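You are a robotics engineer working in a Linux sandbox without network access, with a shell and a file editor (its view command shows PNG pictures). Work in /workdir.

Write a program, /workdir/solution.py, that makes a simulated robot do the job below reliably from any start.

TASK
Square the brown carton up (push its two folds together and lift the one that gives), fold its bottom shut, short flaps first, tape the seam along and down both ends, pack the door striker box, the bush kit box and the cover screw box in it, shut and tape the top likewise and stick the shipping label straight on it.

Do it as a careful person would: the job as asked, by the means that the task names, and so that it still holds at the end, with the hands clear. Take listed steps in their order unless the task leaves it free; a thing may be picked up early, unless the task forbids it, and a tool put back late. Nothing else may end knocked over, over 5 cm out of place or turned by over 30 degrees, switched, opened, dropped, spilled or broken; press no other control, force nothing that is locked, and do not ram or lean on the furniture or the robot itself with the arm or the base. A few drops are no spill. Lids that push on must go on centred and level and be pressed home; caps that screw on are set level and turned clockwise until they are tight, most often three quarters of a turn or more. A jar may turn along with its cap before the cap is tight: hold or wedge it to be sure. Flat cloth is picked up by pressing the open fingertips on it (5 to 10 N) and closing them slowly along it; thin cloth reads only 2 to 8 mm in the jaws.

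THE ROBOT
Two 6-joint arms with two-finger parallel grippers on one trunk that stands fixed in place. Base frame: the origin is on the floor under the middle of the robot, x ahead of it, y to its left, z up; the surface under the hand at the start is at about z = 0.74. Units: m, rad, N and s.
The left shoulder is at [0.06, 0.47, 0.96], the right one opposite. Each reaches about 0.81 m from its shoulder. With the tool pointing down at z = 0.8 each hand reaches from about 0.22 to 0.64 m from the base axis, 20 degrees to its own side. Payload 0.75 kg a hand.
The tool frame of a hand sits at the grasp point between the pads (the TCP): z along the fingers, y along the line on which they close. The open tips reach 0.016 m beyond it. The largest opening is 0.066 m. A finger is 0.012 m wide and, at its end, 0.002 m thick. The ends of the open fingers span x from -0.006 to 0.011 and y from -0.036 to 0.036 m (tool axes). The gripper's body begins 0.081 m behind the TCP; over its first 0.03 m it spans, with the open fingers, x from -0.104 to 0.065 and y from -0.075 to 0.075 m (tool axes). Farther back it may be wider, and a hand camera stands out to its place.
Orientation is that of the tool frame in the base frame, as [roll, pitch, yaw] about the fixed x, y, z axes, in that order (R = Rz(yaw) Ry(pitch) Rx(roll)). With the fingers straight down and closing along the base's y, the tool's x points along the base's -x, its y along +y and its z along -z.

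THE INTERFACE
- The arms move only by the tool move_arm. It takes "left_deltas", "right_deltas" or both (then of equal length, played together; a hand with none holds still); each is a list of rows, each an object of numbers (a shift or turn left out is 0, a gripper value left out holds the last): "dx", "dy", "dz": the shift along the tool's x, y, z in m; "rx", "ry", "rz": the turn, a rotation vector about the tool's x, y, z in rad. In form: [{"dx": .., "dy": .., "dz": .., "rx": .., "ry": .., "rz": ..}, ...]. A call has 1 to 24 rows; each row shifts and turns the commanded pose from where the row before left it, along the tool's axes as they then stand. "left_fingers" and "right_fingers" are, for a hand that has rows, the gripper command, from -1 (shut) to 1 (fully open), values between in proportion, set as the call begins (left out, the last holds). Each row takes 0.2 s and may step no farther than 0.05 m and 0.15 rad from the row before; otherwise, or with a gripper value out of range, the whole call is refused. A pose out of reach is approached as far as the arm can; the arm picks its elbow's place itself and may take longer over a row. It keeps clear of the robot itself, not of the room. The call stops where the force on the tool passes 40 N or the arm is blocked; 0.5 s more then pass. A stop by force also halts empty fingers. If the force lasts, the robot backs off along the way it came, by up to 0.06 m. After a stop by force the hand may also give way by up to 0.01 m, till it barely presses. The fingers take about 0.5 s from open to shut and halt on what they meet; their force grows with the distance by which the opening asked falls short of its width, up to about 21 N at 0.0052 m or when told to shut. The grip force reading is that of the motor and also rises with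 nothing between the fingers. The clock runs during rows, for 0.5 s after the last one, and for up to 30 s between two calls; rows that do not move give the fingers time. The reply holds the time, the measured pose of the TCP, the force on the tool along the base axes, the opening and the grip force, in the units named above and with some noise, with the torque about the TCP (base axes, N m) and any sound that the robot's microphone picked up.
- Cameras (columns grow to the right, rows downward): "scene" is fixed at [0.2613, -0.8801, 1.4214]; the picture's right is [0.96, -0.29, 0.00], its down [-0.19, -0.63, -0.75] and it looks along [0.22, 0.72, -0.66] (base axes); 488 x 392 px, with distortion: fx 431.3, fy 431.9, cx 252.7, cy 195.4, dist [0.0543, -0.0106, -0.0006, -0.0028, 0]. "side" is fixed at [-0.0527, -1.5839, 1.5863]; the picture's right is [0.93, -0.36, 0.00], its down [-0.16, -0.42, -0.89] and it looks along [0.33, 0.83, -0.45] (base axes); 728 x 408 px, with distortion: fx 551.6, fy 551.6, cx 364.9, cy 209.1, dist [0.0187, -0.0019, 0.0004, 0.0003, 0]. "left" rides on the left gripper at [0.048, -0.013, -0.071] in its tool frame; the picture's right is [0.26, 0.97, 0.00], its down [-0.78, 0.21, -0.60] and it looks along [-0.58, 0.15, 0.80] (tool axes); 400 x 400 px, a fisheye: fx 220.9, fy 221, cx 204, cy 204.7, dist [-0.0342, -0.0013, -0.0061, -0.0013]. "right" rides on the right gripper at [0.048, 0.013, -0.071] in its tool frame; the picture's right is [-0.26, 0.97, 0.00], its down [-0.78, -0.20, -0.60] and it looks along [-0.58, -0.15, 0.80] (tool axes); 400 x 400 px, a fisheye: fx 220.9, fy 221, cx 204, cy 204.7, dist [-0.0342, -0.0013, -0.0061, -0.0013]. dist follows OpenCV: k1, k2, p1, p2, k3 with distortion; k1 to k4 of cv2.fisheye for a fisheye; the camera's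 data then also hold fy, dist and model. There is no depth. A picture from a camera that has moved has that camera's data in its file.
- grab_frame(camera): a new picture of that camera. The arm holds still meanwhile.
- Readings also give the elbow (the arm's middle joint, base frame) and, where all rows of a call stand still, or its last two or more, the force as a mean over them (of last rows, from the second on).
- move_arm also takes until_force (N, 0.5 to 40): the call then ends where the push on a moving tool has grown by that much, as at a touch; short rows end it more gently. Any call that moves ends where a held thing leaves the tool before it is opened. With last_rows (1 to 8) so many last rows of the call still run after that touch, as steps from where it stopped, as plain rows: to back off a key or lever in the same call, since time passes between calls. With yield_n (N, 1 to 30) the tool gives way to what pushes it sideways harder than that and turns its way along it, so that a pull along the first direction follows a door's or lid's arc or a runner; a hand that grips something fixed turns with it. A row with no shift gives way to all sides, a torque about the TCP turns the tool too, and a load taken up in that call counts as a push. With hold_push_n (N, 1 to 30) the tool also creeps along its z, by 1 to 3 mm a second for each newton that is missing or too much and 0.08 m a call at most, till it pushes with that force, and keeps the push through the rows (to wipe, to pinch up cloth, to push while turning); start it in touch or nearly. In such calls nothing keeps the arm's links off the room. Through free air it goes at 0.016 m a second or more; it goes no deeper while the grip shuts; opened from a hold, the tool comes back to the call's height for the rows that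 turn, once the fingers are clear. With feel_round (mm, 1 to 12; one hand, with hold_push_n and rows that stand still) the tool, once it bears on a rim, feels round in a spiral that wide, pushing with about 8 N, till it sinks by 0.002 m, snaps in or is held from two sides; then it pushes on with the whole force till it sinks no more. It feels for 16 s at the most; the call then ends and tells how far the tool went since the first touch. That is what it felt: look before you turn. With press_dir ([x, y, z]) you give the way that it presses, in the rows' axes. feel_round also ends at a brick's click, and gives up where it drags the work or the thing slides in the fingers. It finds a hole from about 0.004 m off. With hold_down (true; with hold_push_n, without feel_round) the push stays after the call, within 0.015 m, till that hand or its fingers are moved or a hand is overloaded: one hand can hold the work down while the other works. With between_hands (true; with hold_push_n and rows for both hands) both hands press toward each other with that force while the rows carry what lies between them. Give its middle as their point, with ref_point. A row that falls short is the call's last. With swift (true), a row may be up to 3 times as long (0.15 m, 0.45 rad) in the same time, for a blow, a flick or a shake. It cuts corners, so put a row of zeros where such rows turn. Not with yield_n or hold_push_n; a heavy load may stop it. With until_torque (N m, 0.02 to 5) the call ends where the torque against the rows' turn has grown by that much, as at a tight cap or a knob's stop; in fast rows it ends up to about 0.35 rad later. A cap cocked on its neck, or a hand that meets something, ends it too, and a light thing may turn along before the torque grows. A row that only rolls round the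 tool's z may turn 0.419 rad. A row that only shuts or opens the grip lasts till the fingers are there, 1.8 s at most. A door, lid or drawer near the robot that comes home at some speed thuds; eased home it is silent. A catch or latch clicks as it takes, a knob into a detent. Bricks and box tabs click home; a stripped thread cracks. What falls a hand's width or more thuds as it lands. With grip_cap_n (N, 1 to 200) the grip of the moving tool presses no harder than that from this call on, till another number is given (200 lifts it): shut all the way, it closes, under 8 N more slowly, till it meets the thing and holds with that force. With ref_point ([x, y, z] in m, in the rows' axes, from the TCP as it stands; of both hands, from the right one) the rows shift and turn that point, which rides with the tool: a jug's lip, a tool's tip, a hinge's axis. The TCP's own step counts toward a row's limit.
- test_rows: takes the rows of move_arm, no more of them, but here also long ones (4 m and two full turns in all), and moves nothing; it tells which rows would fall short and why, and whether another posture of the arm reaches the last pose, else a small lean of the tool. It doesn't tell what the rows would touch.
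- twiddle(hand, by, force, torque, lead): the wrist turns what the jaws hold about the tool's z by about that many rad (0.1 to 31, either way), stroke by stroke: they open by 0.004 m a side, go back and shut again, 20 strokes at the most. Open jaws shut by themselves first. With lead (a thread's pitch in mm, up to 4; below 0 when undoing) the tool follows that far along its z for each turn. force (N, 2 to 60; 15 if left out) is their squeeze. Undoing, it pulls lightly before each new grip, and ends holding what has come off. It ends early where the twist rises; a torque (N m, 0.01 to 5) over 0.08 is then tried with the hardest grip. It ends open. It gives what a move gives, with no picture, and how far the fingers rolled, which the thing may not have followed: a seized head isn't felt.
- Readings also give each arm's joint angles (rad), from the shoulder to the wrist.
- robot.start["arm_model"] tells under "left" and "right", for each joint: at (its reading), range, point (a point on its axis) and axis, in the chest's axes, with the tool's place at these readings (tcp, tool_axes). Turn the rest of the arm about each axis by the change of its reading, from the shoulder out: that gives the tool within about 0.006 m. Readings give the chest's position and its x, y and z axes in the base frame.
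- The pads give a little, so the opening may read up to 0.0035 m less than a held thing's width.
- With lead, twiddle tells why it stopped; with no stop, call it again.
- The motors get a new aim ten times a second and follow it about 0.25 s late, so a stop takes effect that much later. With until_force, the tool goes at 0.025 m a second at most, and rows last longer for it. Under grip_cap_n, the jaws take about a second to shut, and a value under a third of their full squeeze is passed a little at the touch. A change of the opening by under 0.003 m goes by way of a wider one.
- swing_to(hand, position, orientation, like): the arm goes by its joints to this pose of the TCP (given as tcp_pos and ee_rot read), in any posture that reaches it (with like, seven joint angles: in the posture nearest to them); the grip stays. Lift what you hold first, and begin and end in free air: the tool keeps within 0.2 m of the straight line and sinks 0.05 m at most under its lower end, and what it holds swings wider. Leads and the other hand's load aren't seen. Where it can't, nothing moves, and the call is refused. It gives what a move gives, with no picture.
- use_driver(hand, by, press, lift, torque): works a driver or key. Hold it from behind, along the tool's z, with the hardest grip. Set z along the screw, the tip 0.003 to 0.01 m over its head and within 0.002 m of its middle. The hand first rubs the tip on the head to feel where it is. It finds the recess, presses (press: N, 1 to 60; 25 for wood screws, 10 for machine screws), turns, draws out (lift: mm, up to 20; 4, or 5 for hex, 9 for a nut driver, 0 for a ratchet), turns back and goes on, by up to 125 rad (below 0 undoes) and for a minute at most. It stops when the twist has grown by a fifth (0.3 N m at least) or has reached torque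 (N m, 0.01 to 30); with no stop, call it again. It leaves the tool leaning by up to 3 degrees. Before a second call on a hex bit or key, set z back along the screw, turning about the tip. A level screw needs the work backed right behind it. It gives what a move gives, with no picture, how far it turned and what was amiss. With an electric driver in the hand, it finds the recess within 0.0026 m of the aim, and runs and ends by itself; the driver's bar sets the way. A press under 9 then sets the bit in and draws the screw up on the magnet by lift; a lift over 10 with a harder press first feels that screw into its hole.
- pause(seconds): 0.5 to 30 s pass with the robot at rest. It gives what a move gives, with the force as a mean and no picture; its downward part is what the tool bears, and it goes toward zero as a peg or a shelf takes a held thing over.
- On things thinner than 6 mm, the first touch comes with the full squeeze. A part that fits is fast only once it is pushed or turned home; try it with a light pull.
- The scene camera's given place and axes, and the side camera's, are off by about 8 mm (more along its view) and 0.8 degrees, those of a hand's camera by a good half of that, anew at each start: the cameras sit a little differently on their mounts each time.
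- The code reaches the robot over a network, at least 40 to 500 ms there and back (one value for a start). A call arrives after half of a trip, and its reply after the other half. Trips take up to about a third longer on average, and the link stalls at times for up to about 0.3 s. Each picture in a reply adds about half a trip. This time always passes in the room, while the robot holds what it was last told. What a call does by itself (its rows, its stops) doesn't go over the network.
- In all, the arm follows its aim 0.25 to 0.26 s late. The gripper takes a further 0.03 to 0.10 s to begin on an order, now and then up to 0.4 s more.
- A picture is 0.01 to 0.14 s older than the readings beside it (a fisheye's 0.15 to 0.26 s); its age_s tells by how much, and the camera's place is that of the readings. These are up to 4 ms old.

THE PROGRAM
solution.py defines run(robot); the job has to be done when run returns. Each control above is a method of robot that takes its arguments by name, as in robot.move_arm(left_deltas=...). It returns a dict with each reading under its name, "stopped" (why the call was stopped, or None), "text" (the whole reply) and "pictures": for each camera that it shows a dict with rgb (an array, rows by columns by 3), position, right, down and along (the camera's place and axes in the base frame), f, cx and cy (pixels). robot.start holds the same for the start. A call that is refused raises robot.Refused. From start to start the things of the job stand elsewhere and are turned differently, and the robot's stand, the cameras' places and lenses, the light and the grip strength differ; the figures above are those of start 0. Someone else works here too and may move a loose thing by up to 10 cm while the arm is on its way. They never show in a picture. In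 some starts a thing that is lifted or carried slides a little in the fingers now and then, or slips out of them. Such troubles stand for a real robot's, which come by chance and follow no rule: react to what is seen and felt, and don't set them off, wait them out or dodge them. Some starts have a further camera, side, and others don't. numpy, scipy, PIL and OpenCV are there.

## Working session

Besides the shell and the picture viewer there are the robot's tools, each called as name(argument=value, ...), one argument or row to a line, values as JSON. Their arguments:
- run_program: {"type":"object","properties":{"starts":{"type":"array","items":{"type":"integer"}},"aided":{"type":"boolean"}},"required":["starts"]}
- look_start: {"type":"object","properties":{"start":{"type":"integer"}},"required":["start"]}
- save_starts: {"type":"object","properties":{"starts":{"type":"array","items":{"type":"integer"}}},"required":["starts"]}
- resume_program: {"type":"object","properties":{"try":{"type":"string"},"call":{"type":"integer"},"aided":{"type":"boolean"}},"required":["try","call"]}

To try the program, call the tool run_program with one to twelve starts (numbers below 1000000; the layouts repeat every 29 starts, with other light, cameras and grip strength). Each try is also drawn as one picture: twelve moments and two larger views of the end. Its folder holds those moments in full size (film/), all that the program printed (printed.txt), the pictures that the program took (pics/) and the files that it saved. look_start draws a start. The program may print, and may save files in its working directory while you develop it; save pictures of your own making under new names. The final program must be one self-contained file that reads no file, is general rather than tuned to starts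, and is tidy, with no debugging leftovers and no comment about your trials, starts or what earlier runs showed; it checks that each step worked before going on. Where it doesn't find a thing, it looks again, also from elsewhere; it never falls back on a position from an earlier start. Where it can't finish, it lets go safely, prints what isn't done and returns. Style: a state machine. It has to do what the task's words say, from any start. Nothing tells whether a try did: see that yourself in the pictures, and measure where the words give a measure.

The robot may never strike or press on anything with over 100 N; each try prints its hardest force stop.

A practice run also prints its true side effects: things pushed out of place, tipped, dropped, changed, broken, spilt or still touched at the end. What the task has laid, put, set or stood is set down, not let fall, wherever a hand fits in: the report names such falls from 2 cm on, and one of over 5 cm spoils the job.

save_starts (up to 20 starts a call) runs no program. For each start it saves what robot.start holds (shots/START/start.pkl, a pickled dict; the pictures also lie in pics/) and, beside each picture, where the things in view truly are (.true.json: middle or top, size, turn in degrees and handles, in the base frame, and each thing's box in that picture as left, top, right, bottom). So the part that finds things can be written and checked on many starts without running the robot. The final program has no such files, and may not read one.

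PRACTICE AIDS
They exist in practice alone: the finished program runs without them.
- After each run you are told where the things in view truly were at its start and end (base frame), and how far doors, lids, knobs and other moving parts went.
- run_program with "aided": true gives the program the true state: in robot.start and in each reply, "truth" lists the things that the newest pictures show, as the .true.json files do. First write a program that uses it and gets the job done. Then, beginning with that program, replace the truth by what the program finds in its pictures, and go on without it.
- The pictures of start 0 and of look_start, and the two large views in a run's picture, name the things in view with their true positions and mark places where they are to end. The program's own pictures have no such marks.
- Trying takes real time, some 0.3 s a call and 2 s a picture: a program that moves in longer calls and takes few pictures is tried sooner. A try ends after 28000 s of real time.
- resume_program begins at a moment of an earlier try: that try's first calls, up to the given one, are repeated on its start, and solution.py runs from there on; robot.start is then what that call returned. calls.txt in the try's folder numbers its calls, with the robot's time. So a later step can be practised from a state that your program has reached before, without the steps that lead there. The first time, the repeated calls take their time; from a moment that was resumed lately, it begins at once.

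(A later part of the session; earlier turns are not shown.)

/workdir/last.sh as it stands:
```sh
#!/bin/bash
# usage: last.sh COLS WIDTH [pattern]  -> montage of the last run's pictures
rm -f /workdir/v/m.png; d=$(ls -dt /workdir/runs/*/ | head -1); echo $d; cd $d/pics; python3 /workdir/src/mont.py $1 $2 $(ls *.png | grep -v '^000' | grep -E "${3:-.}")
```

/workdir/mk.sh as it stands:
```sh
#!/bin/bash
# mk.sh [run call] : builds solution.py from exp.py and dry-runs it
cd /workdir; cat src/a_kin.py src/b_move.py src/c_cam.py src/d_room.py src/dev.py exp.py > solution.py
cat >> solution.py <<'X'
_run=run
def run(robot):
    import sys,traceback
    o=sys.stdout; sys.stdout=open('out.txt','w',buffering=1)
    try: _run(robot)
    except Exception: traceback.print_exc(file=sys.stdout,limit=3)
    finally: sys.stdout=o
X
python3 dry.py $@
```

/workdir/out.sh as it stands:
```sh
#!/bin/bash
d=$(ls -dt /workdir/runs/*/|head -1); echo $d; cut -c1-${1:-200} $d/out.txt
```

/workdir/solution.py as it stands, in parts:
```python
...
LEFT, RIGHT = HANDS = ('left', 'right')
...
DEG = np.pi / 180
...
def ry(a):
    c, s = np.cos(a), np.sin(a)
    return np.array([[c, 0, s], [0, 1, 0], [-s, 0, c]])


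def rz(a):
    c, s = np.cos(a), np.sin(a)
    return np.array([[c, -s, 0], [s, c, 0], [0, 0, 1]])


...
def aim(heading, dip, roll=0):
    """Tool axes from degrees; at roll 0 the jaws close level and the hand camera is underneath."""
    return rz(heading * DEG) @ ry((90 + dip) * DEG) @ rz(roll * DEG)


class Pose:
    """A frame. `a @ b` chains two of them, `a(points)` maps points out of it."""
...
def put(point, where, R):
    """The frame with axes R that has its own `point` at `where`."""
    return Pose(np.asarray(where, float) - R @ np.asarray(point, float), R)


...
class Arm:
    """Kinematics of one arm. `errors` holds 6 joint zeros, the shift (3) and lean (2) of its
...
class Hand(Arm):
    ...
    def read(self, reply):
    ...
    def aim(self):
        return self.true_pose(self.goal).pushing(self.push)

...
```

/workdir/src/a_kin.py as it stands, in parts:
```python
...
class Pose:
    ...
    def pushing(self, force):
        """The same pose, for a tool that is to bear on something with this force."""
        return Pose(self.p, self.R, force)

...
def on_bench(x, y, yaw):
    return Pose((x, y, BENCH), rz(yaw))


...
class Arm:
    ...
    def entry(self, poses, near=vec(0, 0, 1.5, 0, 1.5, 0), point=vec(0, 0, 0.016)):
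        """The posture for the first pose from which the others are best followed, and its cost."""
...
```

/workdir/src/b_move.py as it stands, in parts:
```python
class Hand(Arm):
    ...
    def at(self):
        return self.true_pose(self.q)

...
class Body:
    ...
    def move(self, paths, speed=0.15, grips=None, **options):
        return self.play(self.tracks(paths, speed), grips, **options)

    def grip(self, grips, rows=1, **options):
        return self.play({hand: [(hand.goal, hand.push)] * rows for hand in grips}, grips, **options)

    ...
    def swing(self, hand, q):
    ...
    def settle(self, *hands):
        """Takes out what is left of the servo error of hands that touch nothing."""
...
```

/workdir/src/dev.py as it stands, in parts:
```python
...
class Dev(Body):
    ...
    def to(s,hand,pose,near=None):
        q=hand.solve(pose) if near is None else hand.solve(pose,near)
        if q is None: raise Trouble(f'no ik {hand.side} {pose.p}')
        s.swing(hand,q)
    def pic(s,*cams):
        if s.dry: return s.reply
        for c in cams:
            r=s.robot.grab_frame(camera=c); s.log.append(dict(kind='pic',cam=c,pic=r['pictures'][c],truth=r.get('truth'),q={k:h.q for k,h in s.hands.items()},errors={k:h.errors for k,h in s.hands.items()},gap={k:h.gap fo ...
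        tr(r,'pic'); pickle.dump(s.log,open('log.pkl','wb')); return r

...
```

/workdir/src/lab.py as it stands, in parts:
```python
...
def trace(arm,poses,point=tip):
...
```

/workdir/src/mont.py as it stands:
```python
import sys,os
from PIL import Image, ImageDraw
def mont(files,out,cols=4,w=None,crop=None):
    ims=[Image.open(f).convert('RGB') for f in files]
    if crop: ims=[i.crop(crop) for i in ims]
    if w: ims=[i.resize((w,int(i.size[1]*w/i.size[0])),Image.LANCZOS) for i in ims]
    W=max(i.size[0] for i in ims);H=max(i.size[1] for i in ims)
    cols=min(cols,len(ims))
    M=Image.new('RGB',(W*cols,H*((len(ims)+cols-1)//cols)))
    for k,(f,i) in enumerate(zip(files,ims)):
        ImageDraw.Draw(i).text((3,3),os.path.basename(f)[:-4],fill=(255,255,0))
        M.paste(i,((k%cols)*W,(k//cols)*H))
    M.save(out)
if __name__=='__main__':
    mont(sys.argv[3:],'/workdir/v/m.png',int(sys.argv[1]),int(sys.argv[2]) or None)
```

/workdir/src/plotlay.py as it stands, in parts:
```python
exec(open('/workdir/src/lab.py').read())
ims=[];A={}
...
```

resume_program(
  try="062_start13",
  call=142,
  aided=true,
)

```text
start 13: the program ran to its end; ended at 324 s after 1 calls; force stops 0; side effects: sp carton back bottom is still touched; sp gun is still touched; picture: runs/064_start13/film.png
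truly, at the start (base frame, m): brown carton middle [0.44, -0.125, 0.742], turned -90.0 degrees; door striker box middle [0.323, 0.072, 0.761], turned -169.0 degrees; brown carton inside top [0.395, -0.125, 0.818], turned -90.0 degrees; bush kit box middle [0.507, 0.082, 0.758], turned -10.0 degrees; cover screw box middle [0.472, 0.201, 0.755], turned -42.0 degrees; shipping label middle [0.588, 0.13, 0.815], turned -90.0 degrees; brown carton left bottom flap middle [0.355, -0.09, 0.748], turned to 0.0 degrees (shut 90.0, open 0.0); brown carton front bottom flap middle [0.351, -0.125, 0.742], turned to 0.0 degrees (shut 90.0, open 0.0); brown carton left wall middle [0.44, -0.09, 0.748], turned to 2.0 degrees (shut 90.0, open 0.0); brown carton back bottom flap middle [0.351, -0.275, 0.751], turned to 0.0 degrees (shut 90.0, open 0.0); brown carton back wall middle [0.44, -0.275, 0.751], turned to 178.0 degrees (shut 90.0, open 0.0); brown carton right bottom flap middle [0.355, -0.31, 0.744], turned to -0.0 degrees (shut 90.0, open 0.0); brown carton left top flap middle [0.525, -0.09, 0.748], turned to 0.0 degrees (shut 90.0, open 0.0); brown carton right wall middle [0.44, -0.31, 0.744], turned to 2.0 degrees (shut 90.0, open 0.0); brown carton front top flap middle [0.529, -0.125, 0.742], turned to 0.0 degrees (shut 90.0, open 0.0); brown carton back top flap middle [0.529, -0.275, 0.751], turned to 0.0 degrees (shut 90.0, open 0.0)
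truly, at the end (base frame, m): brown carton middle [0.308, -0.128, 0.866], turned -59.0 degrees; door striker box middle [0.323, 0.072, 0.761], turned -169.0 degrees; brown carton inside top [0.374, -0.089, 0.911], turned -59.0 degrees; bush kit box middle [0.507, 0.082, 0.758], turned -10.0 degrees; cover screw box middle [0.472, 0.201, 0.755], turned -42.0 degrees; shipping label middle [0.588, 0.13, 0.815], turned -90.0 degrees; brown carton back bottom flap middle [0.41, -0.074, 0.917], turned to 89.8 degrees (shut 90.0, open 0.0); brown carton left bottom flap middle [0.337, -0.028, 0.913], turned to 89.7 degrees (shut 90.0, open 0.0); brown carton back wall middle [0.443, -0.054, 0.866], turned to 92.0 degrees (shut 90.0, open 0.0); red tape gun middle [0.29, 0.06, 1.001], turned -64.0 degrees; brown carton front bottom flap middle [0.341, -0.109, 0.917], turned to 89.7 degrees (shut 90.0, open 0.0); brown carton left wall middle [0.319, 0.005, 0.866], turned to 88.0 degrees (shut 90.0, open 0.0); brown carton right bottom flap middle [0.414, -0.154, 0.913], turned to 89.7 degrees (shut 90.0, open 0.0); brown carton back top flap middle [0.443, -0.055, 0.778], turned to 0.4 degrees (shut 90.0, open 0.0); brown carton right wall middle [0.433, -0.188, 0.866], turned to 88.0 degrees (shut 90.0, open 0.0); brown carton left top flap middle [0.319, 0.005, 0.781], turned to 0.0 degrees (shut 90.0, open 0.0)
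truly, parts that move: brown carton left bottom flap turns from 90 (shut) to 0 (open) degrees: 0 at the start, 0 to 89.7 on the way, 89.7 at the end; brown carton front bottom flap turns from 90 (shut) to 0 (open) degrees: 0 at the start, 0 to 89.7 on the way, 89.7 at the end; brown carton left wall turns from 90 (shut) to 0 (open) degrees: 2 at the start, 2 to 88 on the way, 88 at the end; brown carton back bottom flap turns from 90 (shut) to 0 (open) degrees: 0 at the start, 0 to 89.8 on the way, 89.8 at the end; brown carton back wall turns from 90 (shut) to 0 (open) degrees: 178 at the start, 92 to 178 on the way, 92 at the end; brown carton right bottom flap turns from 90 (shut) to 0 (open) degrees: -0 at the start, -0 to 89.7 on the way, 89.7 at the end; brown carton left top flap turns from 90 (shut) to 0 (open) degrees: 0 at the start, 0 to 0 on the way, 0 at the end; brown carton right wall turns from 90 (shut) to 0 (open) degrees: 2 at the start, 2 to 88 on the way, 88 at the end
```

```bash
cd /workdir; ./out.sh
```

```text
/workdir/runs/064_start13/
r 324.4 r4 [0.272 0.108 1.04 ] e [ 8.  0. -3.] [-0. -0. -1.] F [ 0. 10. -6.] g20.3 ['heard: snap']
      (0.124, -0.055, -38, 5) [  3.2 118.6 -56.9]
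```

```bash
cd /workdir
for d in runs/006_*; do echo $d; stat -c '%y %n' $d/* | cut -c12-19,36- | sort | sed -n '1p;$p'; tail -1 $d/calls.txt; done; tail -2 runs/063_start13/calls.txt; cat src/lab.py; cat dry.py; nproc
```

```text
runs/006_start13
00:00:00 runs/006_start13/calls.txt
11:28:07 runs/006_start13/pnp.pkl
138 134.5 s swing_to
runs/006_start18
00:00:00 runs/006_start18/calls.txt
11:28:08 runs/006_start18/pnp.pkl
138 194.3 s swing_to
runs/006_start6
00:00:00 runs/006_start6/calls.txt
11:28:06 runs/006_start6/pnp.pkl
138 133.6 s swing_to
162 363.3 s move_arm
163 363.4 s grab_frame
# offline helper: everything in one namespace
import pickle,glob,json,sys,os,types
from PIL import Image
for _f in sorted(glob.glob('/workdir/src/[a-z]_*.py')): exec(compile(open(_f).read(),_f,'exec'))
np.set_printoptions(linewidth=200,suppress=True)
_m=types.ModuleType('devpose'); _m.Pose=Pose; sys.modules['devpose']=_m
def views(run,cams=None):
    out=[]
    for l in pickle.load(open(glob.glob(f'/workdir/runs/{run}*')[0]+'/log.pkl','rb')):
        if l['kind']!='pic' or (cams and l['cam'] not in cams): continue
        hs={}
        for k in HANDS:
            if 'q' in l: h=Arm(k); h.set_errors(l['errors'][k]); h.q=l['q'][k]; h.gap=l['gap'][k]
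            else: h=Hand(k,l['r'])
            hs[k]=h
        v=View(l['pic'],hs.get(l['cam'])); v.hands=hs; v.truth={t['name']:t for t in l.get('truth') or []}; v.cam=l['cam']; v.log=l; out.append(v)
    return out
def show(ims,cols,scale=1):
    ims=[cv2.resize(i if i.ndim==3 else np.dstack([i]*3),None,fx=scale,fy=scale,interpolation=cv2.INTER_AREA if scale<1 else cv2.INTER_CUBIC) for i in map(lambda i:np.clip(i,0,255).astype(np.uint8),ims)]
    H=max(i.shape[0] for i in ims); W=max(i.shape[1] for i in ims); M=np.zeros((H*-(-len(ims)//cols),W*cols,3),np.uint8)
    for n,i in enumerate(ims): M[n//cols*H:n//cols*H+i.shape[0],n%cols*W:n%cols*W+i.shape[1]]=i
    Image.fromarray(M).save('/workdir/v/m.png')
ROLLER=vec(0.142,-0.051,0.002); tip=vec(0,0,0.016); G=0.066
def gunR(h,n,phi):
    gz=-vec(np.cos(h*DEG),np.sin(h*DEG),0); t=-np.cross(gz,n)
    return axes(gz,x=np.cos(phi*DEG)*n+np.sin(phi*DEG)*t)
GH=Pose((-0.052,-0.017,-0.005),aim(0,56,0))
GUNS=np.vstack([rod((-0.14,-0.017,0),(-0.04,-0.017,0),0.019,5),[(0.031+0.026*np.cos(a),0.008+0.026*np.sin(a),0,0.031) for a in np.arange(8)*np.pi/4],[(0.1,-0.03,0,0.03),(0.135,-0.043,0.012,0.018),(0.135,-0.043,-0.012,0.018)]])
GC=Pose((-0.056,-0.017,-0.009),aim(180,90,0))
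def wd(a,p): return norm(p.p-p.R[:,2]*HAND-a.shoulder)
def flap(out,hinge,a,r,off=0.002):
    a=a*DEG; return hinge+r*(Z*np.cos(a)-out*np.sin(a))+off*(out*np.cos(a)+Z*np.sin(a))
def trace(arm,poses,point=tip):
    q,c=arm.entry(poses,point=point)
    if q is None: return None
    Q=[q]; lean=0
    for a,b in zip(poses,poses[1:]):
        n=int(max(a.apart(b)[0]/0.02,a.apart(b)[1]/0.1))+1
        for k in range(n):
            p=a.toward(b,(k+1)/n); q=arm.follow(p,q,point)
            if q is None: return None
            lean=max(lean,arm.true_pose(q).apart(p)[1])
        Q.append(q)
    return np.array(Q),lean/DEG
import sys,pickle,runpy
m=runpy.run_path('/workdir/solution.py')
class Dry:
    class Refused(Exception): pass
    start=pickle.load(open('/workdir/shots/13/start.pkl','rb')); dry=None
    def __getattr__(s,n): return lambda **k: dict(s.start,text='')
r=Dry()
if len(sys.argv)>2:
    d='/workdir/runs/'+sys.argv[1]; t=float(open(d+'/calls.txt').read().split('\n')[int(sys.argv[2])-1].split()[1])
    with open(d+'/states.pkl','rb') as f:
        while True:
            try: k,st=pickle.load(f)
            except Exception: break
            if k[0]*100<t+0.1: r.dry=st
pickle.dump(r.dry,open('/workdir/resume.pkl','wb'))
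try: m['_run'](r); print('DRY OK')
except Exception as e:
    import traceback; print('DRY FAIL',repr(e),[l.line for l in traceback.extract_tb(e.__traceback__)[1:3]])
2
```

```bash
cd /workdir; sed -n '/^def run/,/^_run/p' runs/032_start13/solution.py; sed -n '/^def run/,/^_run/p' runs/031_start13/solution.py; cat > /tmp/flip.py <<'X'
exec(open('/workdir/src/lab.py').read())
L,R=Arm(LEFT),Arm(RIGHT)
# carton frame C: origin wall centre, y long axis
def poses(arm,cx,cy,h0,h1,way,r0,d0=25,d1=25,zc=0):
    s=-arm.sign
    out=[]
    for a,z,h in [(0,0.866,h0),(0,0.90,h0),(0,0.90,h1)]+[(a,0.9,h1) for a in range(15,181,15)]+[(180,0.793,h1)]:
        C=Pose((cx,cy,z),rz(h*DEG)@ry(way*a*DEG))
        d=d0+(-d1-d0)*a/180
        out.append(C@put(tip,(0,s*0.113,zc),aim(-90*s,d,r0)))
    return out
for cx,cy in ((0.375,-0.087),(0.4,-0.03)):
  for h0,h1 in ((30,0),(30,30),(30,15),(0,0)):
    for way in (1,-1):
        for r0 in (0,180):
            o=[]
            for arm in (L,R):
                t=trace(arm,poses(arm,cx,cy,h0,h1,way,r0))
                o.append('-' if t is None else 'lean %.0f q3 %.1f..%.1f q4 %.1f..%.1f q5 %.1f..%.1f'%(t[1],*[f(t[0][:,k]) for k in (3,4,5) for f in (min,max)]))
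            print(cx,cy,h0,h1,way,r0,'|',' | '.join(o))
X
python3 /tmp/flip.py
```

```text
def run(robot):
    b=Dev(robot,13); L,R=b.left,b.right; b.verbose=False
    def clamp(C,f,out=0,dip=25):
        return {L:(C@put(tip,(0,0.113+out,0.02),aim(-90,dip,0))).pushing(-f*C.R@Y),R:(C@put(tip,(0,-0.113-out,0.02),aim(90,dip,0))).pushing(f*C.R@Y)}
    C=Pose((0.406,-0.175,0.866),rz(-18*DEG))
    b.move(clamp(C,0,0.03),0.1,grips={L:0.066,R:0.066}); tr(b.reply)
    b.move(clamp(C,0),0.05); tr(b.reply)
    b.move(clamp(C,5),0.05); tr(b.reply)
    b.move(clamp(C+Z*0.02,5),0.05); tr(b.reply)
    C=Pose((0.37,-0.1,0.866))
    b.move(clamp(C+Z*0.02,5),0.05); tr(b.reply)
    b.move(clamp(C,5),0.05); tr(b.reply)
    b.move(clamp(C,0,0.03),0.05); tr(b.reply)
    def short(h,a,r=0.06,off=0):
        s=-h.sign; dip=np.interp(a,(0,90,135),(25,48,60))
        return C@put(tip,vec(0,s*0.11,0.0475)+r*vec(0,-s*np.sin(a*DEG),np.cos(a*DEG))+(0.007+off)*vec(0,s*np.cos(a*DEG),np.sin(a*DEG)),aim(-90*s,dip,45*s))
    b.move({h:short(h,0,off=0.02) for h in (L,R)},0.1,grips={L:0,R:0})
    for a in (0,15,30,60,90,60,30,90,110,130,100,60,30): b.move({h:short(h,a) for h in (L,R)},0.08); tr(b.reply,a)
    b.move({h:h.aim+vec(0,-h.sign*0.07,0.02) for h in (L,R)})
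    tr(robot.pause(seconds=10))
    b.pic('side','left')
_run=run
def run(robot):
    import sys,traceback
    o=sys.stdout; sys.stdout=open('out.txt','w',buffering=1)
    try: _run(robot)
    except Exception: traceback.print_exc(file=sys.stdout,limit=3)
    finally: sys.stdout=o
def run(robot):
    b=Dev(robot,13); L,R=b.left,b.right; b.verbose=False
    def clamp(C,f,out=0,dip=25):
        return {L:(C@put(tip,(0,0.113+out,0.02),aim(-90,dip,0))).pushing(-f*C.R@Y),R:(C@put(tip,(0,-0.113-out,0.02),aim(90,dip,0))).pushing(f*C.R@Y)}
    C=Pose((0.406,-0.175,0.866),rz(-18*DEG))
    b.move(clamp(C,0,0.03),0.1,grips={L:0.066,R:0.066}); tr(b.reply)
    b.move(clamp(C,0),0.05); tr(b.reply)
    b.move(clamp(C,5),0.05); tr(b.reply)
    b.move(clamp(C+Z*0.02,5),0.05); tr(b.reply)
    C=Pose((0.37,-0.1,0.866))
    b.move(clamp(C+Z*0.02,5),0.05); tr(b.reply)
    b.move(clamp(C,5),0.05); tr(b.reply)
    b.move(clamp(C,0,0.03),0.05); tr(b.reply)
    def short(h,a,r=0.06,off=0):
        s=-h.sign; dip=np.interp(a,(0,90,135),(25,50,68))
        return C@put(tip,vec(0,s*0.11,0.0475)+r*vec(0,-s*np.sin(a*DEG),np.cos(a*DEG))+(0.007+off)*vec(0,s*np.cos(a*DEG),np.sin(a*DEG)),aim(-90*s,dip,45*s))
    b.move({h:short(h,0,off=0.02) for h in (L,R)},0.1,grips={L:0,R:0})
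    for h,seq in ((R,(30,60,90,60,30,90,110,130,100,60,30)),(L,(30,60,90,115,135,100,60,30))):
        for a in seq: b.move({h:short(h,a)},0.08); tr(b.reply,a)
        b.move({h:h.aim+vec(0,-h.sign*0.07,0.02)})
    tr(robot.pause(seconds=10))
    b.pic('side','left')
_run=run
def run(robot):
    import sys,traceback
    o=sys.stdout; sys.stdout=open('out.txt','w',buffering=1)
    try: _run(robot)
    except Exception: traceback.print_exc(file=sys.stdout,limit=3)
    finally: sys.stdout=o
0.375 -0.087 30 0 1 0 | - | lean 0 q3 1.1..1.9 q4 1.1..1.5 q5 -2.4..0.7
0.375 -0.087 30 0 1 180 | - | lean 0 q3 -2.1..-1.3 q4 -1.5..-1.1 q5 -2.4..0.7
0.375 -0.087 30 0 -1 0 | lean 1 q3 -1.5..0.0 q4 -1.3..-0.5 q5 -2.6..0.9 | lean 0 q3 -2.1..-1.3 q4 -1.5..-1.1 q5 -2.8..0.9
0.375 -0.087 30 0 -1 180 | - | lean 0 q3 1.1..1.9 q4 1.1..1.5 q5 -2.8..0.9
0.375 -0.087 30 30 1 0 | lean 4 q3 -0.3..0.4 q4 -1.2..-0.5 q5 -0.0..3.0 | lean 0 q3 1.1..1.4 q4 1.4..1.9 q5 -2.3..0.9
0.375 -0.087 30 30 1 180 | - | lean 5 q3 -2.1..-1.8 q4 -1.8..-1.4 q5 -2.3..0.9
0.375 -0.087 30 30 -1 0 | lean 5 q3 -0.3..0.4 q4 -1.2..-0.5 q5 -3.0..-0.0 | lean 5 q3 -2.1..-1.8 q4 -1.8..-1.4 q5 -2.4..0.9
0.375 -0.087 30 30 -1 180 | - | lean 0 q3 1.1..1.4 q4 1.4..1.9 q5 -2.4..0.9
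0.375 -0.087 30 15 1 0 | lean 15 q3 -1.0..0.0 q4 -1.2..-0.5 q5 -0.0..3.0 | lean 0 q3 1.1..1.6 q4 1.2..1.7 q5 -2.3..0.8
0.375 -0.087 30 15 1 180 | - | lean 0 q3 -2.1..-1.6 q4 -1.7..-1.2 q5 -2.3..0.8
0.375 -0.087 30 15 -1 0 | lean 1 q3 -1.0..0.0 q4 -1.2..-0.5 q5 -2.9..0.5 | lean 0 q3 -2.1..-1.6 q4 -1.7..-1.2 q5 -2.6..0.9
0.375 -0.087 30 15 -1 180 | - | lean 0 q3 1.1..1.6 q4 1.2..1.7 q5 -2.6..0.9
0.375 -0.087 0 0 1 0 | lean 0 q3 1.7..2.3 q4 0.8..1.3 q5 -2.4..0.9 | lean 0 q3 1.4..1.9 q4 1.1..1.5 q5 -2.5..0.7
0.375 -0.087 0 0 1 180 | lean 0 q3 -1.5..-0.9 q4 -1.3..-0.8 q5 -2.4..0.9 | lean 0 q3 -1.7..-1.3 q4 -1.5..-1.1 q5 -2.5..0.7
0.375 -0.087 0 0 -1 0 | lean 0 q3 -1.5..-0.9 q4 -1.3..-0.8 q5 -2.6..0.9 | lean 0 q3 -1.7..-1.3 q4 -1.5..-1.1 q5 -2.8..0.7
0.375 -0.087 0 0 -1 180 | lean 0 q3 1.7..2.3 q4 0.8..1.3 q5 -2.6..0.9 | lean 0 q3 1.4..1.9 q4 1.1..1.5 q5 -2.8..0.7
0.4 -0.03 30 0 1 0 | - | lean 0 q3 1.1..2.0 q4 1.0..1.5 q5 -2.3..0.8
0.4 -0.03 30 0 1 180 | - | lean 0 q3 -2.0..-1.2 q4 -1.5..-1.0 q5 -2.3..0.8
0.4 -0.03 30 0 -1 0 | lean 0 q3 -1.6..-0.2 q4 -1.4..-0.5 q5 -2.6..0.9 | lean 0 q3 -2.0..-1.2 q4 -1.5..-1.0 q5 -2.7..1.1
0.4 -0.03 30 0 -1 180 | lean 0 q3 1.6..2.9 q4 0.5..1.4 q5 -2.6..0.9 | lean 0 q3 1.1..2.0 q4 1.0..1.5 q5 -2.7..1.1
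0.4 -0.03 30 30 1 0 | lean 7 q3 -0.5..0.1 q4 -1.3..-0.5 q5 0.1..3.0 | lean 0 q3 1.1..1.5 q4 1.4..1.8 q5 -2.1..1.1
0.4 -0.03 30 30 1 180 | lean 12 q3 2.6..3.0 q4 0.5..1.3 q5 0.1..3.0 | lean 3 q3 -2.0..-1.7 q4 -1.8..-1.4 q5 -2.1..1.1
0.4 -0.03 30 30 -1 0 | lean 3 q3 -0.5..0.1 q4 -1.3..-0.5 q5 -3.0..0.2 | lean 3 q3 -2.0..-1.7 q4 -1.8..-1.4 q5 -2.2..1.1
0.4 -0.03 30 30 -1 180 | lean 8 q3 2.6..3.0 q4 0.5..1.3 q5 -3.0..0.2 | lean 0 q3 1.1..1.5 q4 1.4..1.8 q5 -2.2..1.1
0.4 -0.03 30 15 1 0 | - | lean 0 q3 1.1..1.6 q4 1.2..1.6 q5 -2.2..0.9
0.4 -0.03 30 15 1 180 | - | lean 0 q3 -2.0..-1.5 q4 -1.6..-1.2 q5 -2.2..0.9
0.4 -0.03 30 15 -1 0 | lean 0 q3 -1.1..-0.2 q4 -1.3..-0.5 q5 -2.9..0.6 | lean 0 q3 -2.0..-1.5 q4 -1.6..-1.2 q5 -2.4..1.1
0.4 -0.03 30 15 -1 180 | lean 0 q3 2.0..2.9 q4 0.5..1.3 q5 -2.9..0.6 | lean 0 q3 1.1..1.6 q4 1.2..1.6 q5 -2.4..1.1
0.4 -0.03 0 0 1 0 | lean 0 q3 1.6..2.1 q4 0.9..1.4 q5 -2.4..0.9 | lean 0 q3 1.5..2.0 q4 1.0..1.4 q5 -2.4..0.8
0.4 -0.03 0 0 1 180 | lean 0 q3 -1.6..-1.0 q4 -1.4..-0.9 q5 -2.4..0.9 | lean 0 q3 -1.6..-1.2 q4 -1.4..-1.0 q5 -2.4..0.8
0.4 -0.03 0 0 -1 0 | lean 0 q3 -1.6..-1.0 q4 -1.4..-0.9 q5 -2.6..0.9 | lean 0 q3 -1.6..-1.2 q4 -1.4..-1.0 q5 -2.7..0.8
0.4 -0.03 0 0 -1 180 | lean 0 q3 1.6..2.1 q4 0.9..1.4 q5 -2.6..0.9 | lean 0 q3 1.5..2.0 q4 1.0..1.4 q5 -2.7..0.8
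```

```bash
cd /workdir
python3 - <<'X'
import pickle
t=pickle.load(open('/workdir/truth.pkl','rb'))
print(type(t), list(t[0].keys()) if isinstance(t[0],dict) else t[0][:1])
for s in range(29):
    d=t[s]
    def f(n):
        k=[x for x in d if n in x and 'flap' not in x and 'wall' not in x and 'inside' not in x]
        if not k: return '-'
        e=d[k[0]]; c=e.get('centre') or e.get('top'); return '%.2f,%5.2f,%4d'%(c[0],c[1],e['yaw'])
    print('%2d'%s,' | '.join(f(n) for n in('brown carton','striker','bush','screw','shipping','feeder','gun','leaflet')))
X
```

```text
<class 'dict'> ['brown carton', 'door striker box', 'brown carton inside', 'bush kit box', 'cover screw box', 'shipping label', 'brown carton back bottom flap', 'brown carton right bottom flap', 'brown carton back wall', 'brown carton right wall', 'brown carton back top flap', 'brown carton right top flap', 'brown carton front bottom flap', 'brown carton left bottom flap', 'brown carton left wall', 'brown carton front top flap']
 0 0.42,-0.17, -70 | 0.30, 0.04, -89 | 0.44, 0.16,  55 | 0.45, 0.01, 100 | 0.59,-0.04, -75 | - | - | -Traceback (most recent call last):
  File "<stdin>", line 10, in <module>
  File "<stdin>", line 10, in <genexpr>
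  File "<stdin>", line 9, in f
ValueError: The truth value of an array with more than one element is ambiguous. Use a.any() or a.all()
```

```bash
cd /workdir; python3 src/mont.py 4 488 $(for s in 0 3 7 9 12 15 18 21 22 25 27 28; do echo shots/$s/pics/*scene.png; done)
```

```text
(no output)
```

View /workdir/v/m.png

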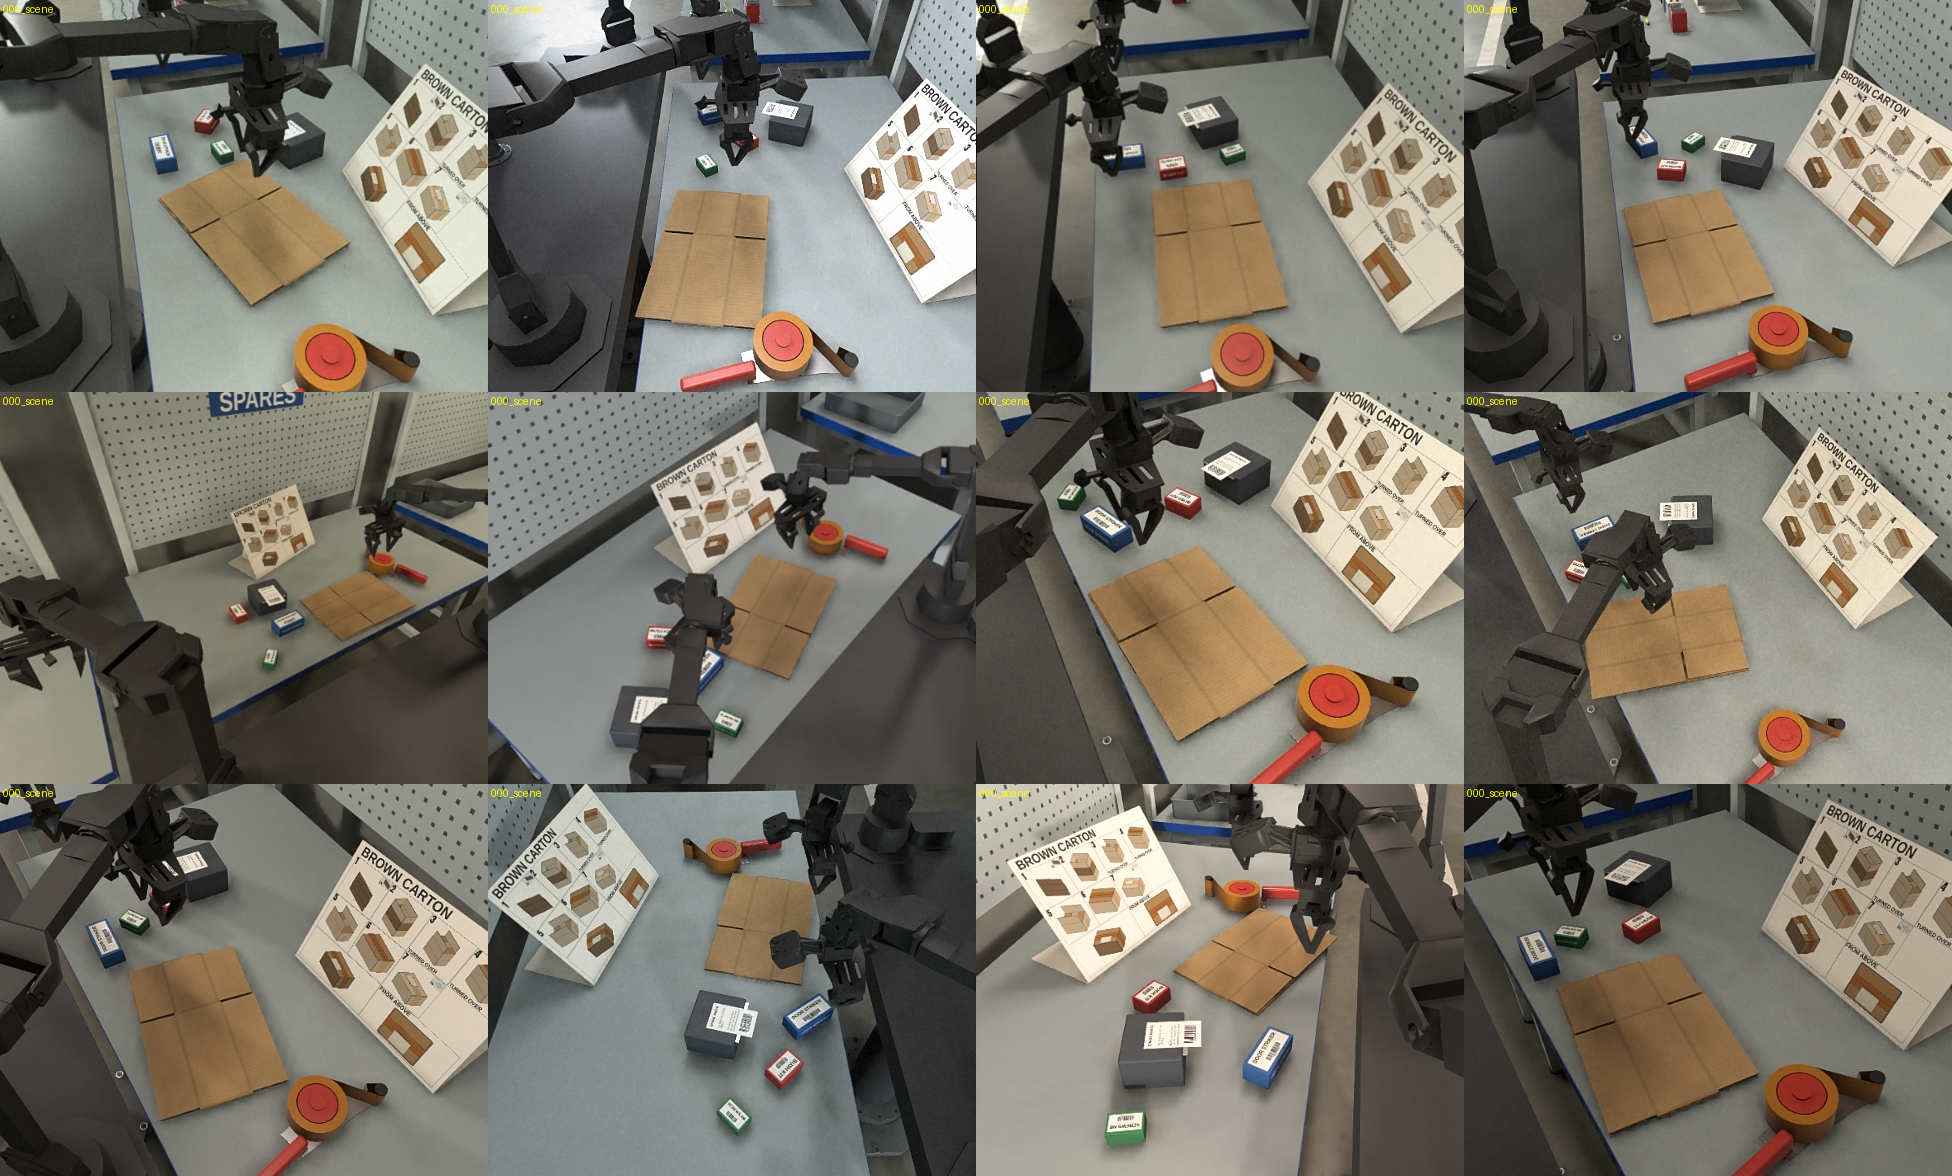

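```bash
cd /workdir; python3 - <<'X'
import pickle
t=pickle.load(open('/workdir/truth.pkl','rb'))
print(sorted({k for s in t for k in t[s] if 'flap' not in k and 'wall' not in k}))
for s in range(29):
    d=t[s]
    def f(n):
        k=[x for x in d if n in x and 'flap' not in x and 'wall' not in x and 'inside' not in x]
        if not k: return '-'
        e=d[k[0]]; c=e['centre'] if 'centre' in e else e['top']; return '%d,%d,%d'%(round(c[0]*100),round(c[1]*100),e['yaw'])
    print('%2d'%s,' '.join(f(n) for n in('brown carton','striker','bush','screw','shipping','feeder','gun')))
X
```

```text
['brown carton', 'brown carton inside', 'bush kit box', 'cover screw box', 'door striker box', 'label feeder', 'leaflet', 'red tape gun', 'shipping label']
 0 42,-17,-70 30,4,-89 44,16,55 45,1,100 59,-4,-75 - -
 1 48,-16,-74 31,0,104 45,2,-63 49,16,-55 63,8,-60 - -
 2 35,-20,-97 32,14,40 30,2,54 43,5,-76 58,9,-100 - -
 3 35,-18,-99 36,27,19 44,13,-56 32,2,-62 55,19,-113 58,18,-113 -
 4 38,-6,-4 36,20,-123 53,18,144 48,34,58 65,19,-103 - -
 5 41,-19,-38 41,9,72 53,-1,60 31,20,-159 61,16,-61 - -
 6 44,-12,-90 45,12,-111 50,23,11 33,22,-104 59,13,-90 - -
 7 51,-5,-91 33,18,179 45,12,2 61,14,-166 54,25,-77 57,26,-77 -
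 8 51,-6,-77 58,35,81 43,19,-130 32,21,-20 63,18,-67 66,19,-67 -
 9 40,-14,-85 34,22,108 41,7,161 49,19,-140 57,6,-123 - -
10 38,-14,-95 34,22,-132 41,5,33 56,4,-4 65,12,-89 - -
11 41,-8,-70 31,18,47 46,25,18 51,34,-70 62,21,-101 65,20,-101 -
12 45,-22,-90 48,1,-90 62,14,177 38,15,135 59,1,-96 - -
13 44,-12,-90 32,7,-169 51,8,-10 47,20,-42 59,13,-90 - -
14 54,-16,-153 34,17,-30 35,-1,25 48,18,134 61,17,-54 - -
15 41,-16,-75 43,4,-85 59,3,-143 29,10,-165 42,20,-54 44,22,-54 -
16 47,-29,11 40,2,-18 58,-2,17 39,20,-86 61,16,-62 - -
17 36,-10,23 50,35,6 33,19,4 43,16,12 61,19,-67 64,20,-67 -
18 39,-7,-86 35,18,-72 54,18,117 32,33,-131 66,19,-73 - -
19 43,-12,-88 33,18,156 42,7,-123 44,17,-129 57,26,-96 61,26,-96 -
20 51,-9,-132 35,18,32 48,17,-9 48,30,127 59,22,-112 62,21,-112 -
21 49,-17,162 40,24,-180 32,13,-53 42,6,98 62,15,-118 64,13,-118 -
22 40,-19,-103 29,4,87 47,9,-78 38,7,-62 55,12,-97 - -
23 49,-12,179 30,24,82 44,6,-81 46,19,-172 54,13,-90 57,13,-90 -
24 49,-18,-90 36,10,76 46,0,-174 45,10,-3 64,8,-90 - -
25 43,-16,-103 33,7,-147 40,19,42 50,29,134 50,10,-105 54,9,-105 -
26 44,-11,-95 31,19,-82 51,10,-88 44,12,19 59,13,-90 62,13,-90 -
27 45,-29,-114 33,-2,-105 61,-12,70 53,18,19 50,2,-73 - 48,-62,10
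28 42,-9,-97 31,13,86 53,11,-165 39,16,-47 57,25,-62 60,26,-62 -
```

```bash
cd /workdir; cat > exp.py <<'X'
def run(robot):
    b=Dev(robot,13); L,R=b.left,b.right; b.verbose=False
    def clamp(C,f,out=0,d=25,zc=-0.012):
        o={}
        for h in (L,R):
            s=-h.sign; e=-0.006 if d>0 else 0.011
            o[h]=(C@put((e,0,0.016),(0,s*(0.1134+out),zc-e),aim(-90*s,d,0))).pushing(-s*f*C.R@Y)
        return o
    def box(B,hgt,dip=70): return B@put(tip,(0,0,hgt-0.018),aim(0,dip,0))
    g=box(on_bench(0.323,0.072,11*DEG),0.042)
    b.to(L,g+Z*0.12); b.move({L:g+Z*0.04},grips={L:G}); b.settle(L); b.move({L:g},0.05); b.grip({L:0}); f0=robot.pause(seconds=0.5)['left_contact_force']
    g2=box(on_bench(0.33,0.27,0),0.042)
    b.move({L:[g+Z*0.05,g2+Z*0.05]}); print(L.gap,f0,robot.pause(seconds=0.5)['left_contact_force'],L.at.p-L.aim.p); b.move({L:g2},0.05); b.grip({L:G}); b.move({L:g2+Z*0.12})
    C=Pose((0.375,-0.087,0.866),rz(30*DEG))
    seq=[clamp(C+Z*0.1,0,0.05),clamp(C,0,0.03),clamp(C,0),clamp(C,6),clamp(C+Z*0.02,6)]
    for a in range(0,181,15): seq.append(clamp(Pose((0.36,-0.02,0.905),ry(a*DEG*WAY)),6,0,np.interp(a,(0,150,180),(25,-25,-45))))
    E=Pose((0.36,-0.02,0.793),ry(np.pi))
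    seq+=[clamp(E+Z*0.01,6,0,-48),clamp(E,6,0,-48),clamp(E,0,0,-48),clamp(E,0,0.03,-48),clamp(E+Z*0.15,0,0.06,-48)]
    for h in (L,R):
        q,c=h.entry([s[h] for s in seq]); print(q,c); b.swing(h,q)
    b.grip({L:G,R:G})
    for i,s in enumerate(seq[1:]):
        b.move(s,0.08)
        if i in(3,10,16): b.pic('side')
    b.pic('side','scene')
WAY=1
X
./mk.sh 063_start13 163 | tail -3;  sed -i 's/^WAY=1/WAY=-1/' exp.py; ./mk.sh 063_start13 163 | grep -E '^(l|DRY|\[)' | tail -26
```

```text
l [0.325 0.27  0.899] [ 0.81 -0.1   2.3  -0.35  0.69  1.02]
None inf
DRY FAIL TypeError("unsupported operand type(s) for -: 'NoneType' and 'float'") ['q,c=h.entry([s[h] for s in seq]); print(q,c); b.swing(h,q)', 'pose = hand.command(q)']
l [0.285 0.069 0.961] [ 1.09 -0.    2.36  0.16 -0.4  -0.16]
[ 0.1325749   0.61769661  1.38348868 -2.1026361  -1.72188203  1.02874897] 3.4271032902209546
l [0.285 0.069 0.961] [ 1.09 -0.    2.36  0.16 -0.4  -0.16]
l [0.295 0.052 0.861] [ 1.08  0.36  2.33  0.1  -0.73 -0.09]
l [0.31  0.026 0.861] [ 1.08  0.42  2.22  0.1  -0.67 -0.09]
l [0.31  0.026 0.861] [ 1.08  0.42  2.22  0.1  -0.67 -0.09]
l [0.31  0.026 0.881] [ 1.08  0.35  2.22  0.1  -0.61 -0.1 ]
l [0.36 0.11 0.9 ] [ 0.54  0.33  2.14 -1.4  -0.94  0.69]
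l [0.362 0.11  0.899] [ 0.55  0.35  2.21 -1.16 -0.99  0.23]
l [0.364 0.11  0.898] [ 0.54  0.41  2.24 -1.01 -1.11 -0.16]
l [0.366 0.11  0.899] [ 0.53  0.48  2.23 -0.97 -1.24 -0.48]
l [0.369 0.11  0.9  ] [ 0.5   0.54  2.18 -1.01 -1.35 -0.75]
l [0.372 0.109 0.902] [ 0.48  0.58  2.12 -1.09 -1.42 -0.97]
l [0.373 0.11  0.905] [ 0.45  0.6   2.05 -1.21 -1.44 -1.16]
l [0.374 0.111 0.909] [ 0.44  0.59  1.99 -1.33 -1.43 -1.34]
l [0.374 0.112 0.913] [ 0.43  0.55  1.95 -1.45 -1.39 -1.49]
l [0.373 0.112 0.918] [ 0.44  0.49  1.94 -1.55 -1.3  -1.64]
l [0.37  0.113 0.922] [ 0.46  0.41  1.95 -1.65 -1.18 -1.78]
l [0.366 0.113 0.927] [ 0.53  0.3   1.95 -1.85 -1.01 -1.78]
l [0.36  0.112 0.932] [ 0.63  0.18  1.99 -2.09 -0.77 -1.7 ]
l [0.36  0.112 0.831] [ 0.65  0.4   2.04 -1.84 -0.63 -2.03]
l [0.36  0.112 0.821] [ 0.65  0.43  2.04 -1.8  -0.63 -2.08]
l [0.36  0.112 0.821] [ 0.65  0.43  2.04 -1.8  -0.63 -2.08]
l [0.36  0.142 0.821] [ 0.58  0.39  2.11 -1.79 -0.66 -2.16]
l [0.36  0.172 0.971] [ 0.5   0.02  2.02 -2.26 -0.93 -1.6 ]
DRY OK
```

resume_program(
  try="063_start13",
  call=163,
  aided=true,
)

```text
start 13: the program ran to its end; ended at 418 s after 42 calls; force stops 1, the hardest at 46 N; side effects: none; picture: runs/065_start13/film.png
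truly, at the start (base frame, m): brown carton middle [0.44, -0.125, 0.742], turned -90.0 degrees; door striker box middle [0.323, 0.072, 0.761], turned -169.0 degrees; brown carton inside top [0.395, -0.125, 0.818], turned -90.0 degrees; bush kit box middle [0.507, 0.082, 0.758], turned -10.0 degrees; cover screw box middle [0.472, 0.201, 0.755], turned -42.0 degrees; shipping label middle [0.588, 0.13, 0.815], turned -90.0 degrees; brown carton left bottom flap middle [0.355, -0.09, 0.748], turned to 0.0 degrees (shut 90.0, open 0.0); brown carton front bottom flap middle [0.351, -0.125, 0.742], turned to 0.0 degrees (shut 90.0, open 0.0); brown carton left wall middle [0.44, -0.09, 0.748], turned to 2.0 degrees (shut 90.0, open 0.0); brown carton back bottom flap middle [0.351, -0.275, 0.751], turned to 0.0 degrees (shut 90.0, open 0.0); brown carton back wall middle [0.44, -0.275, 0.751], turned to 178.0 degrees (shut 90.0, open 0.0); brown carton right bottom flap middle [0.355, -0.31, 0.744], turned to -0.0 degrees (shut 90.0, open 0.0); brown carton left top flap middle [0.525, -0.09, 0.748], turned to 0.0 degrees (shut 90.0, open 0.0); brown carton right wall middle [0.44, -0.31, 0.744], turned to 2.0 degrees (shut 90.0, open 0.0); brown carton front top flap middle [0.529, -0.125, 0.742], turned to 0.0 degrees (shut 90.0, open 0.0); brown carton back top flap middle [0.529, -0.275, 0.751], turned to 0.0 degrees (shut 90.0, open 0.0)
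truly, at the end (base frame, m): brown carton middle [0.419, -0.02, 0.814], turned -91.0 degrees; door striker box middle [0.328, 0.11, 0.761], turned 179.0 degrees; brown carton inside top [0.343, -0.009, 0.771], turned -91.0 degrees; bush kit box middle [0.507, 0.082, 0.758], turned -10.0 degrees; cover screw box middle [0.472, 0.201, 0.755], turned -42.0 degrees; shipping label middle [0.588, 0.13, 0.815], turned -90.0 degrees; brown carton left top flap middle [0.345, 0.071, 0.92], turned to 1.2 degrees (shut 90.0, open 0.0); brown carton right top flap middle [0.34, -0.147, 0.874], turned to 0.1 degrees (shut 90.0, open 0.0); brown carton left wall middle [0.345, 0.089, 0.837], turned to 88.2 degrees (shut 90.0, open 0.0); brown carton front top flap middle [0.42, -0.038, 0.901], turned to -0.7 degrees (shut 90.0, open 0.0); brown carton right wall middle [0.34, -0.13, 0.791], turned to 88.2 degrees (shut 90.0, open 0.0); brown carton back top flap middle [0.267, -0.039, 0.901], turned to 1.2 degrees (shut 90.0, open 0.0); brown carton left bottom flap middle [0.345, 0.061, 0.783], turned to 89.7 degrees (shut 90.0, open 0.0); brown carton right bottom flap middle [0.34, -0.083, 0.753], turned to 89.7 degrees (shut 90.0, open 0.0); brown carton back wall middle [0.266, -0.021, 0.814], turned to 91.8 degrees (shut 90.0, open 0.0); brown carton front bottom flap middle [0.381, -0.009, 0.765], turned to 89.7 degrees (shut 90.0, open 0.0)
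truly, parts that move: brown carton left bottom flap turns from 90 (shut) to 0 (open) degrees: 0 at the start, 0 to 89.7 on the way, 89.7 at the end; brown carton front bottom flap turns from 90 (shut) to 0 (open) degrees: 0 at the start, 0 to 89.7 on the way, 89.7 at the end; brown carton left wall turns from 90 (shut) to 0 (open) degrees: 2 at the start, 2 to 88.2 on the way, 88.2 at the end; brown carton back bottom flap turns from 90 (shut) to 0 (open) degrees: 0 at the start, 0 to 89.8 on the way, 89.6 at the end; brown carton back wall turns from 90 (shut) to 0 (open) degrees: 178 at the start, 91.8 to 178 on the way, 91.8 at the end; brown carton right bottom flap turns from 90 (shut) to 0 (open) degrees: -0 at the start, -0 to 89.7 on the way, 89.7 at the end; brown carton left top flap turns from 90 (shut) to 0 (open) degrees: 0 at the start, 0 to 3.3 on the way, 1.2 at the end; brown carton right wall turns from 90 (shut) to 0 (open) degrees: 2 at the start, 2 to 88.2 on the way, 88.2 at the end
```

```bash
cd /workdir; ./out.sh; ./last.sh 3 600
```

```text
/workdir/runs/065_start13/
l 369.9 r6 [0.318 0.071 0.779] e [  6. -12.  61.] [-4. -2.  0.] F [-1.  2.  2.] g65.9 ['stopped in row 3 (left hand): the force on the tool passed its limit at 46 N (the readings are from after the st
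0.0 [-0.8, 2.6, 0.1] [2.1, -1.2, -2.0] [0.00022552 0.0013348  0.00078591]
[ 1.085376   -0.00001707  2.35643921  0.16033    -0.39712616 -0.15559449] 16.289909701702104
[ 0.1325749   0.61769661  1.38348868 -2.1026361  -1.72188203  1.02874897] 3.4271032902209546
   T pic carton [0.309, -0.117, 0.885] y-67 t89 bbf=89.7 fbf=89.7 lbf=89.7 lw=88.1 rbf=89.7 rw=88.1
   T pic carton [0.329, -0.005, 0.848] y-102 t32 bbf=89.6 btf=1.4 fbf=89.7 lbf=89.7 ltf=1.3 lw=88.2 rbf=89.7 rw=88.1
   T pic carton [0.405, -0.013, 0.88] y-91 t60 bbf=89.6 btf=1.3 fbf=89.6 ltf=1.3 lw=88.2 rbf=89.7 rw=88.2
   T pic carton [0.419, -0.02, 0.814] y-91 t90 bbf=89.6 btf=1.2 fbf=89.7 lbf=89.7 ltf=1.2 lw=88.2 rw=88.2
/workdir/runs/065_start13/
```

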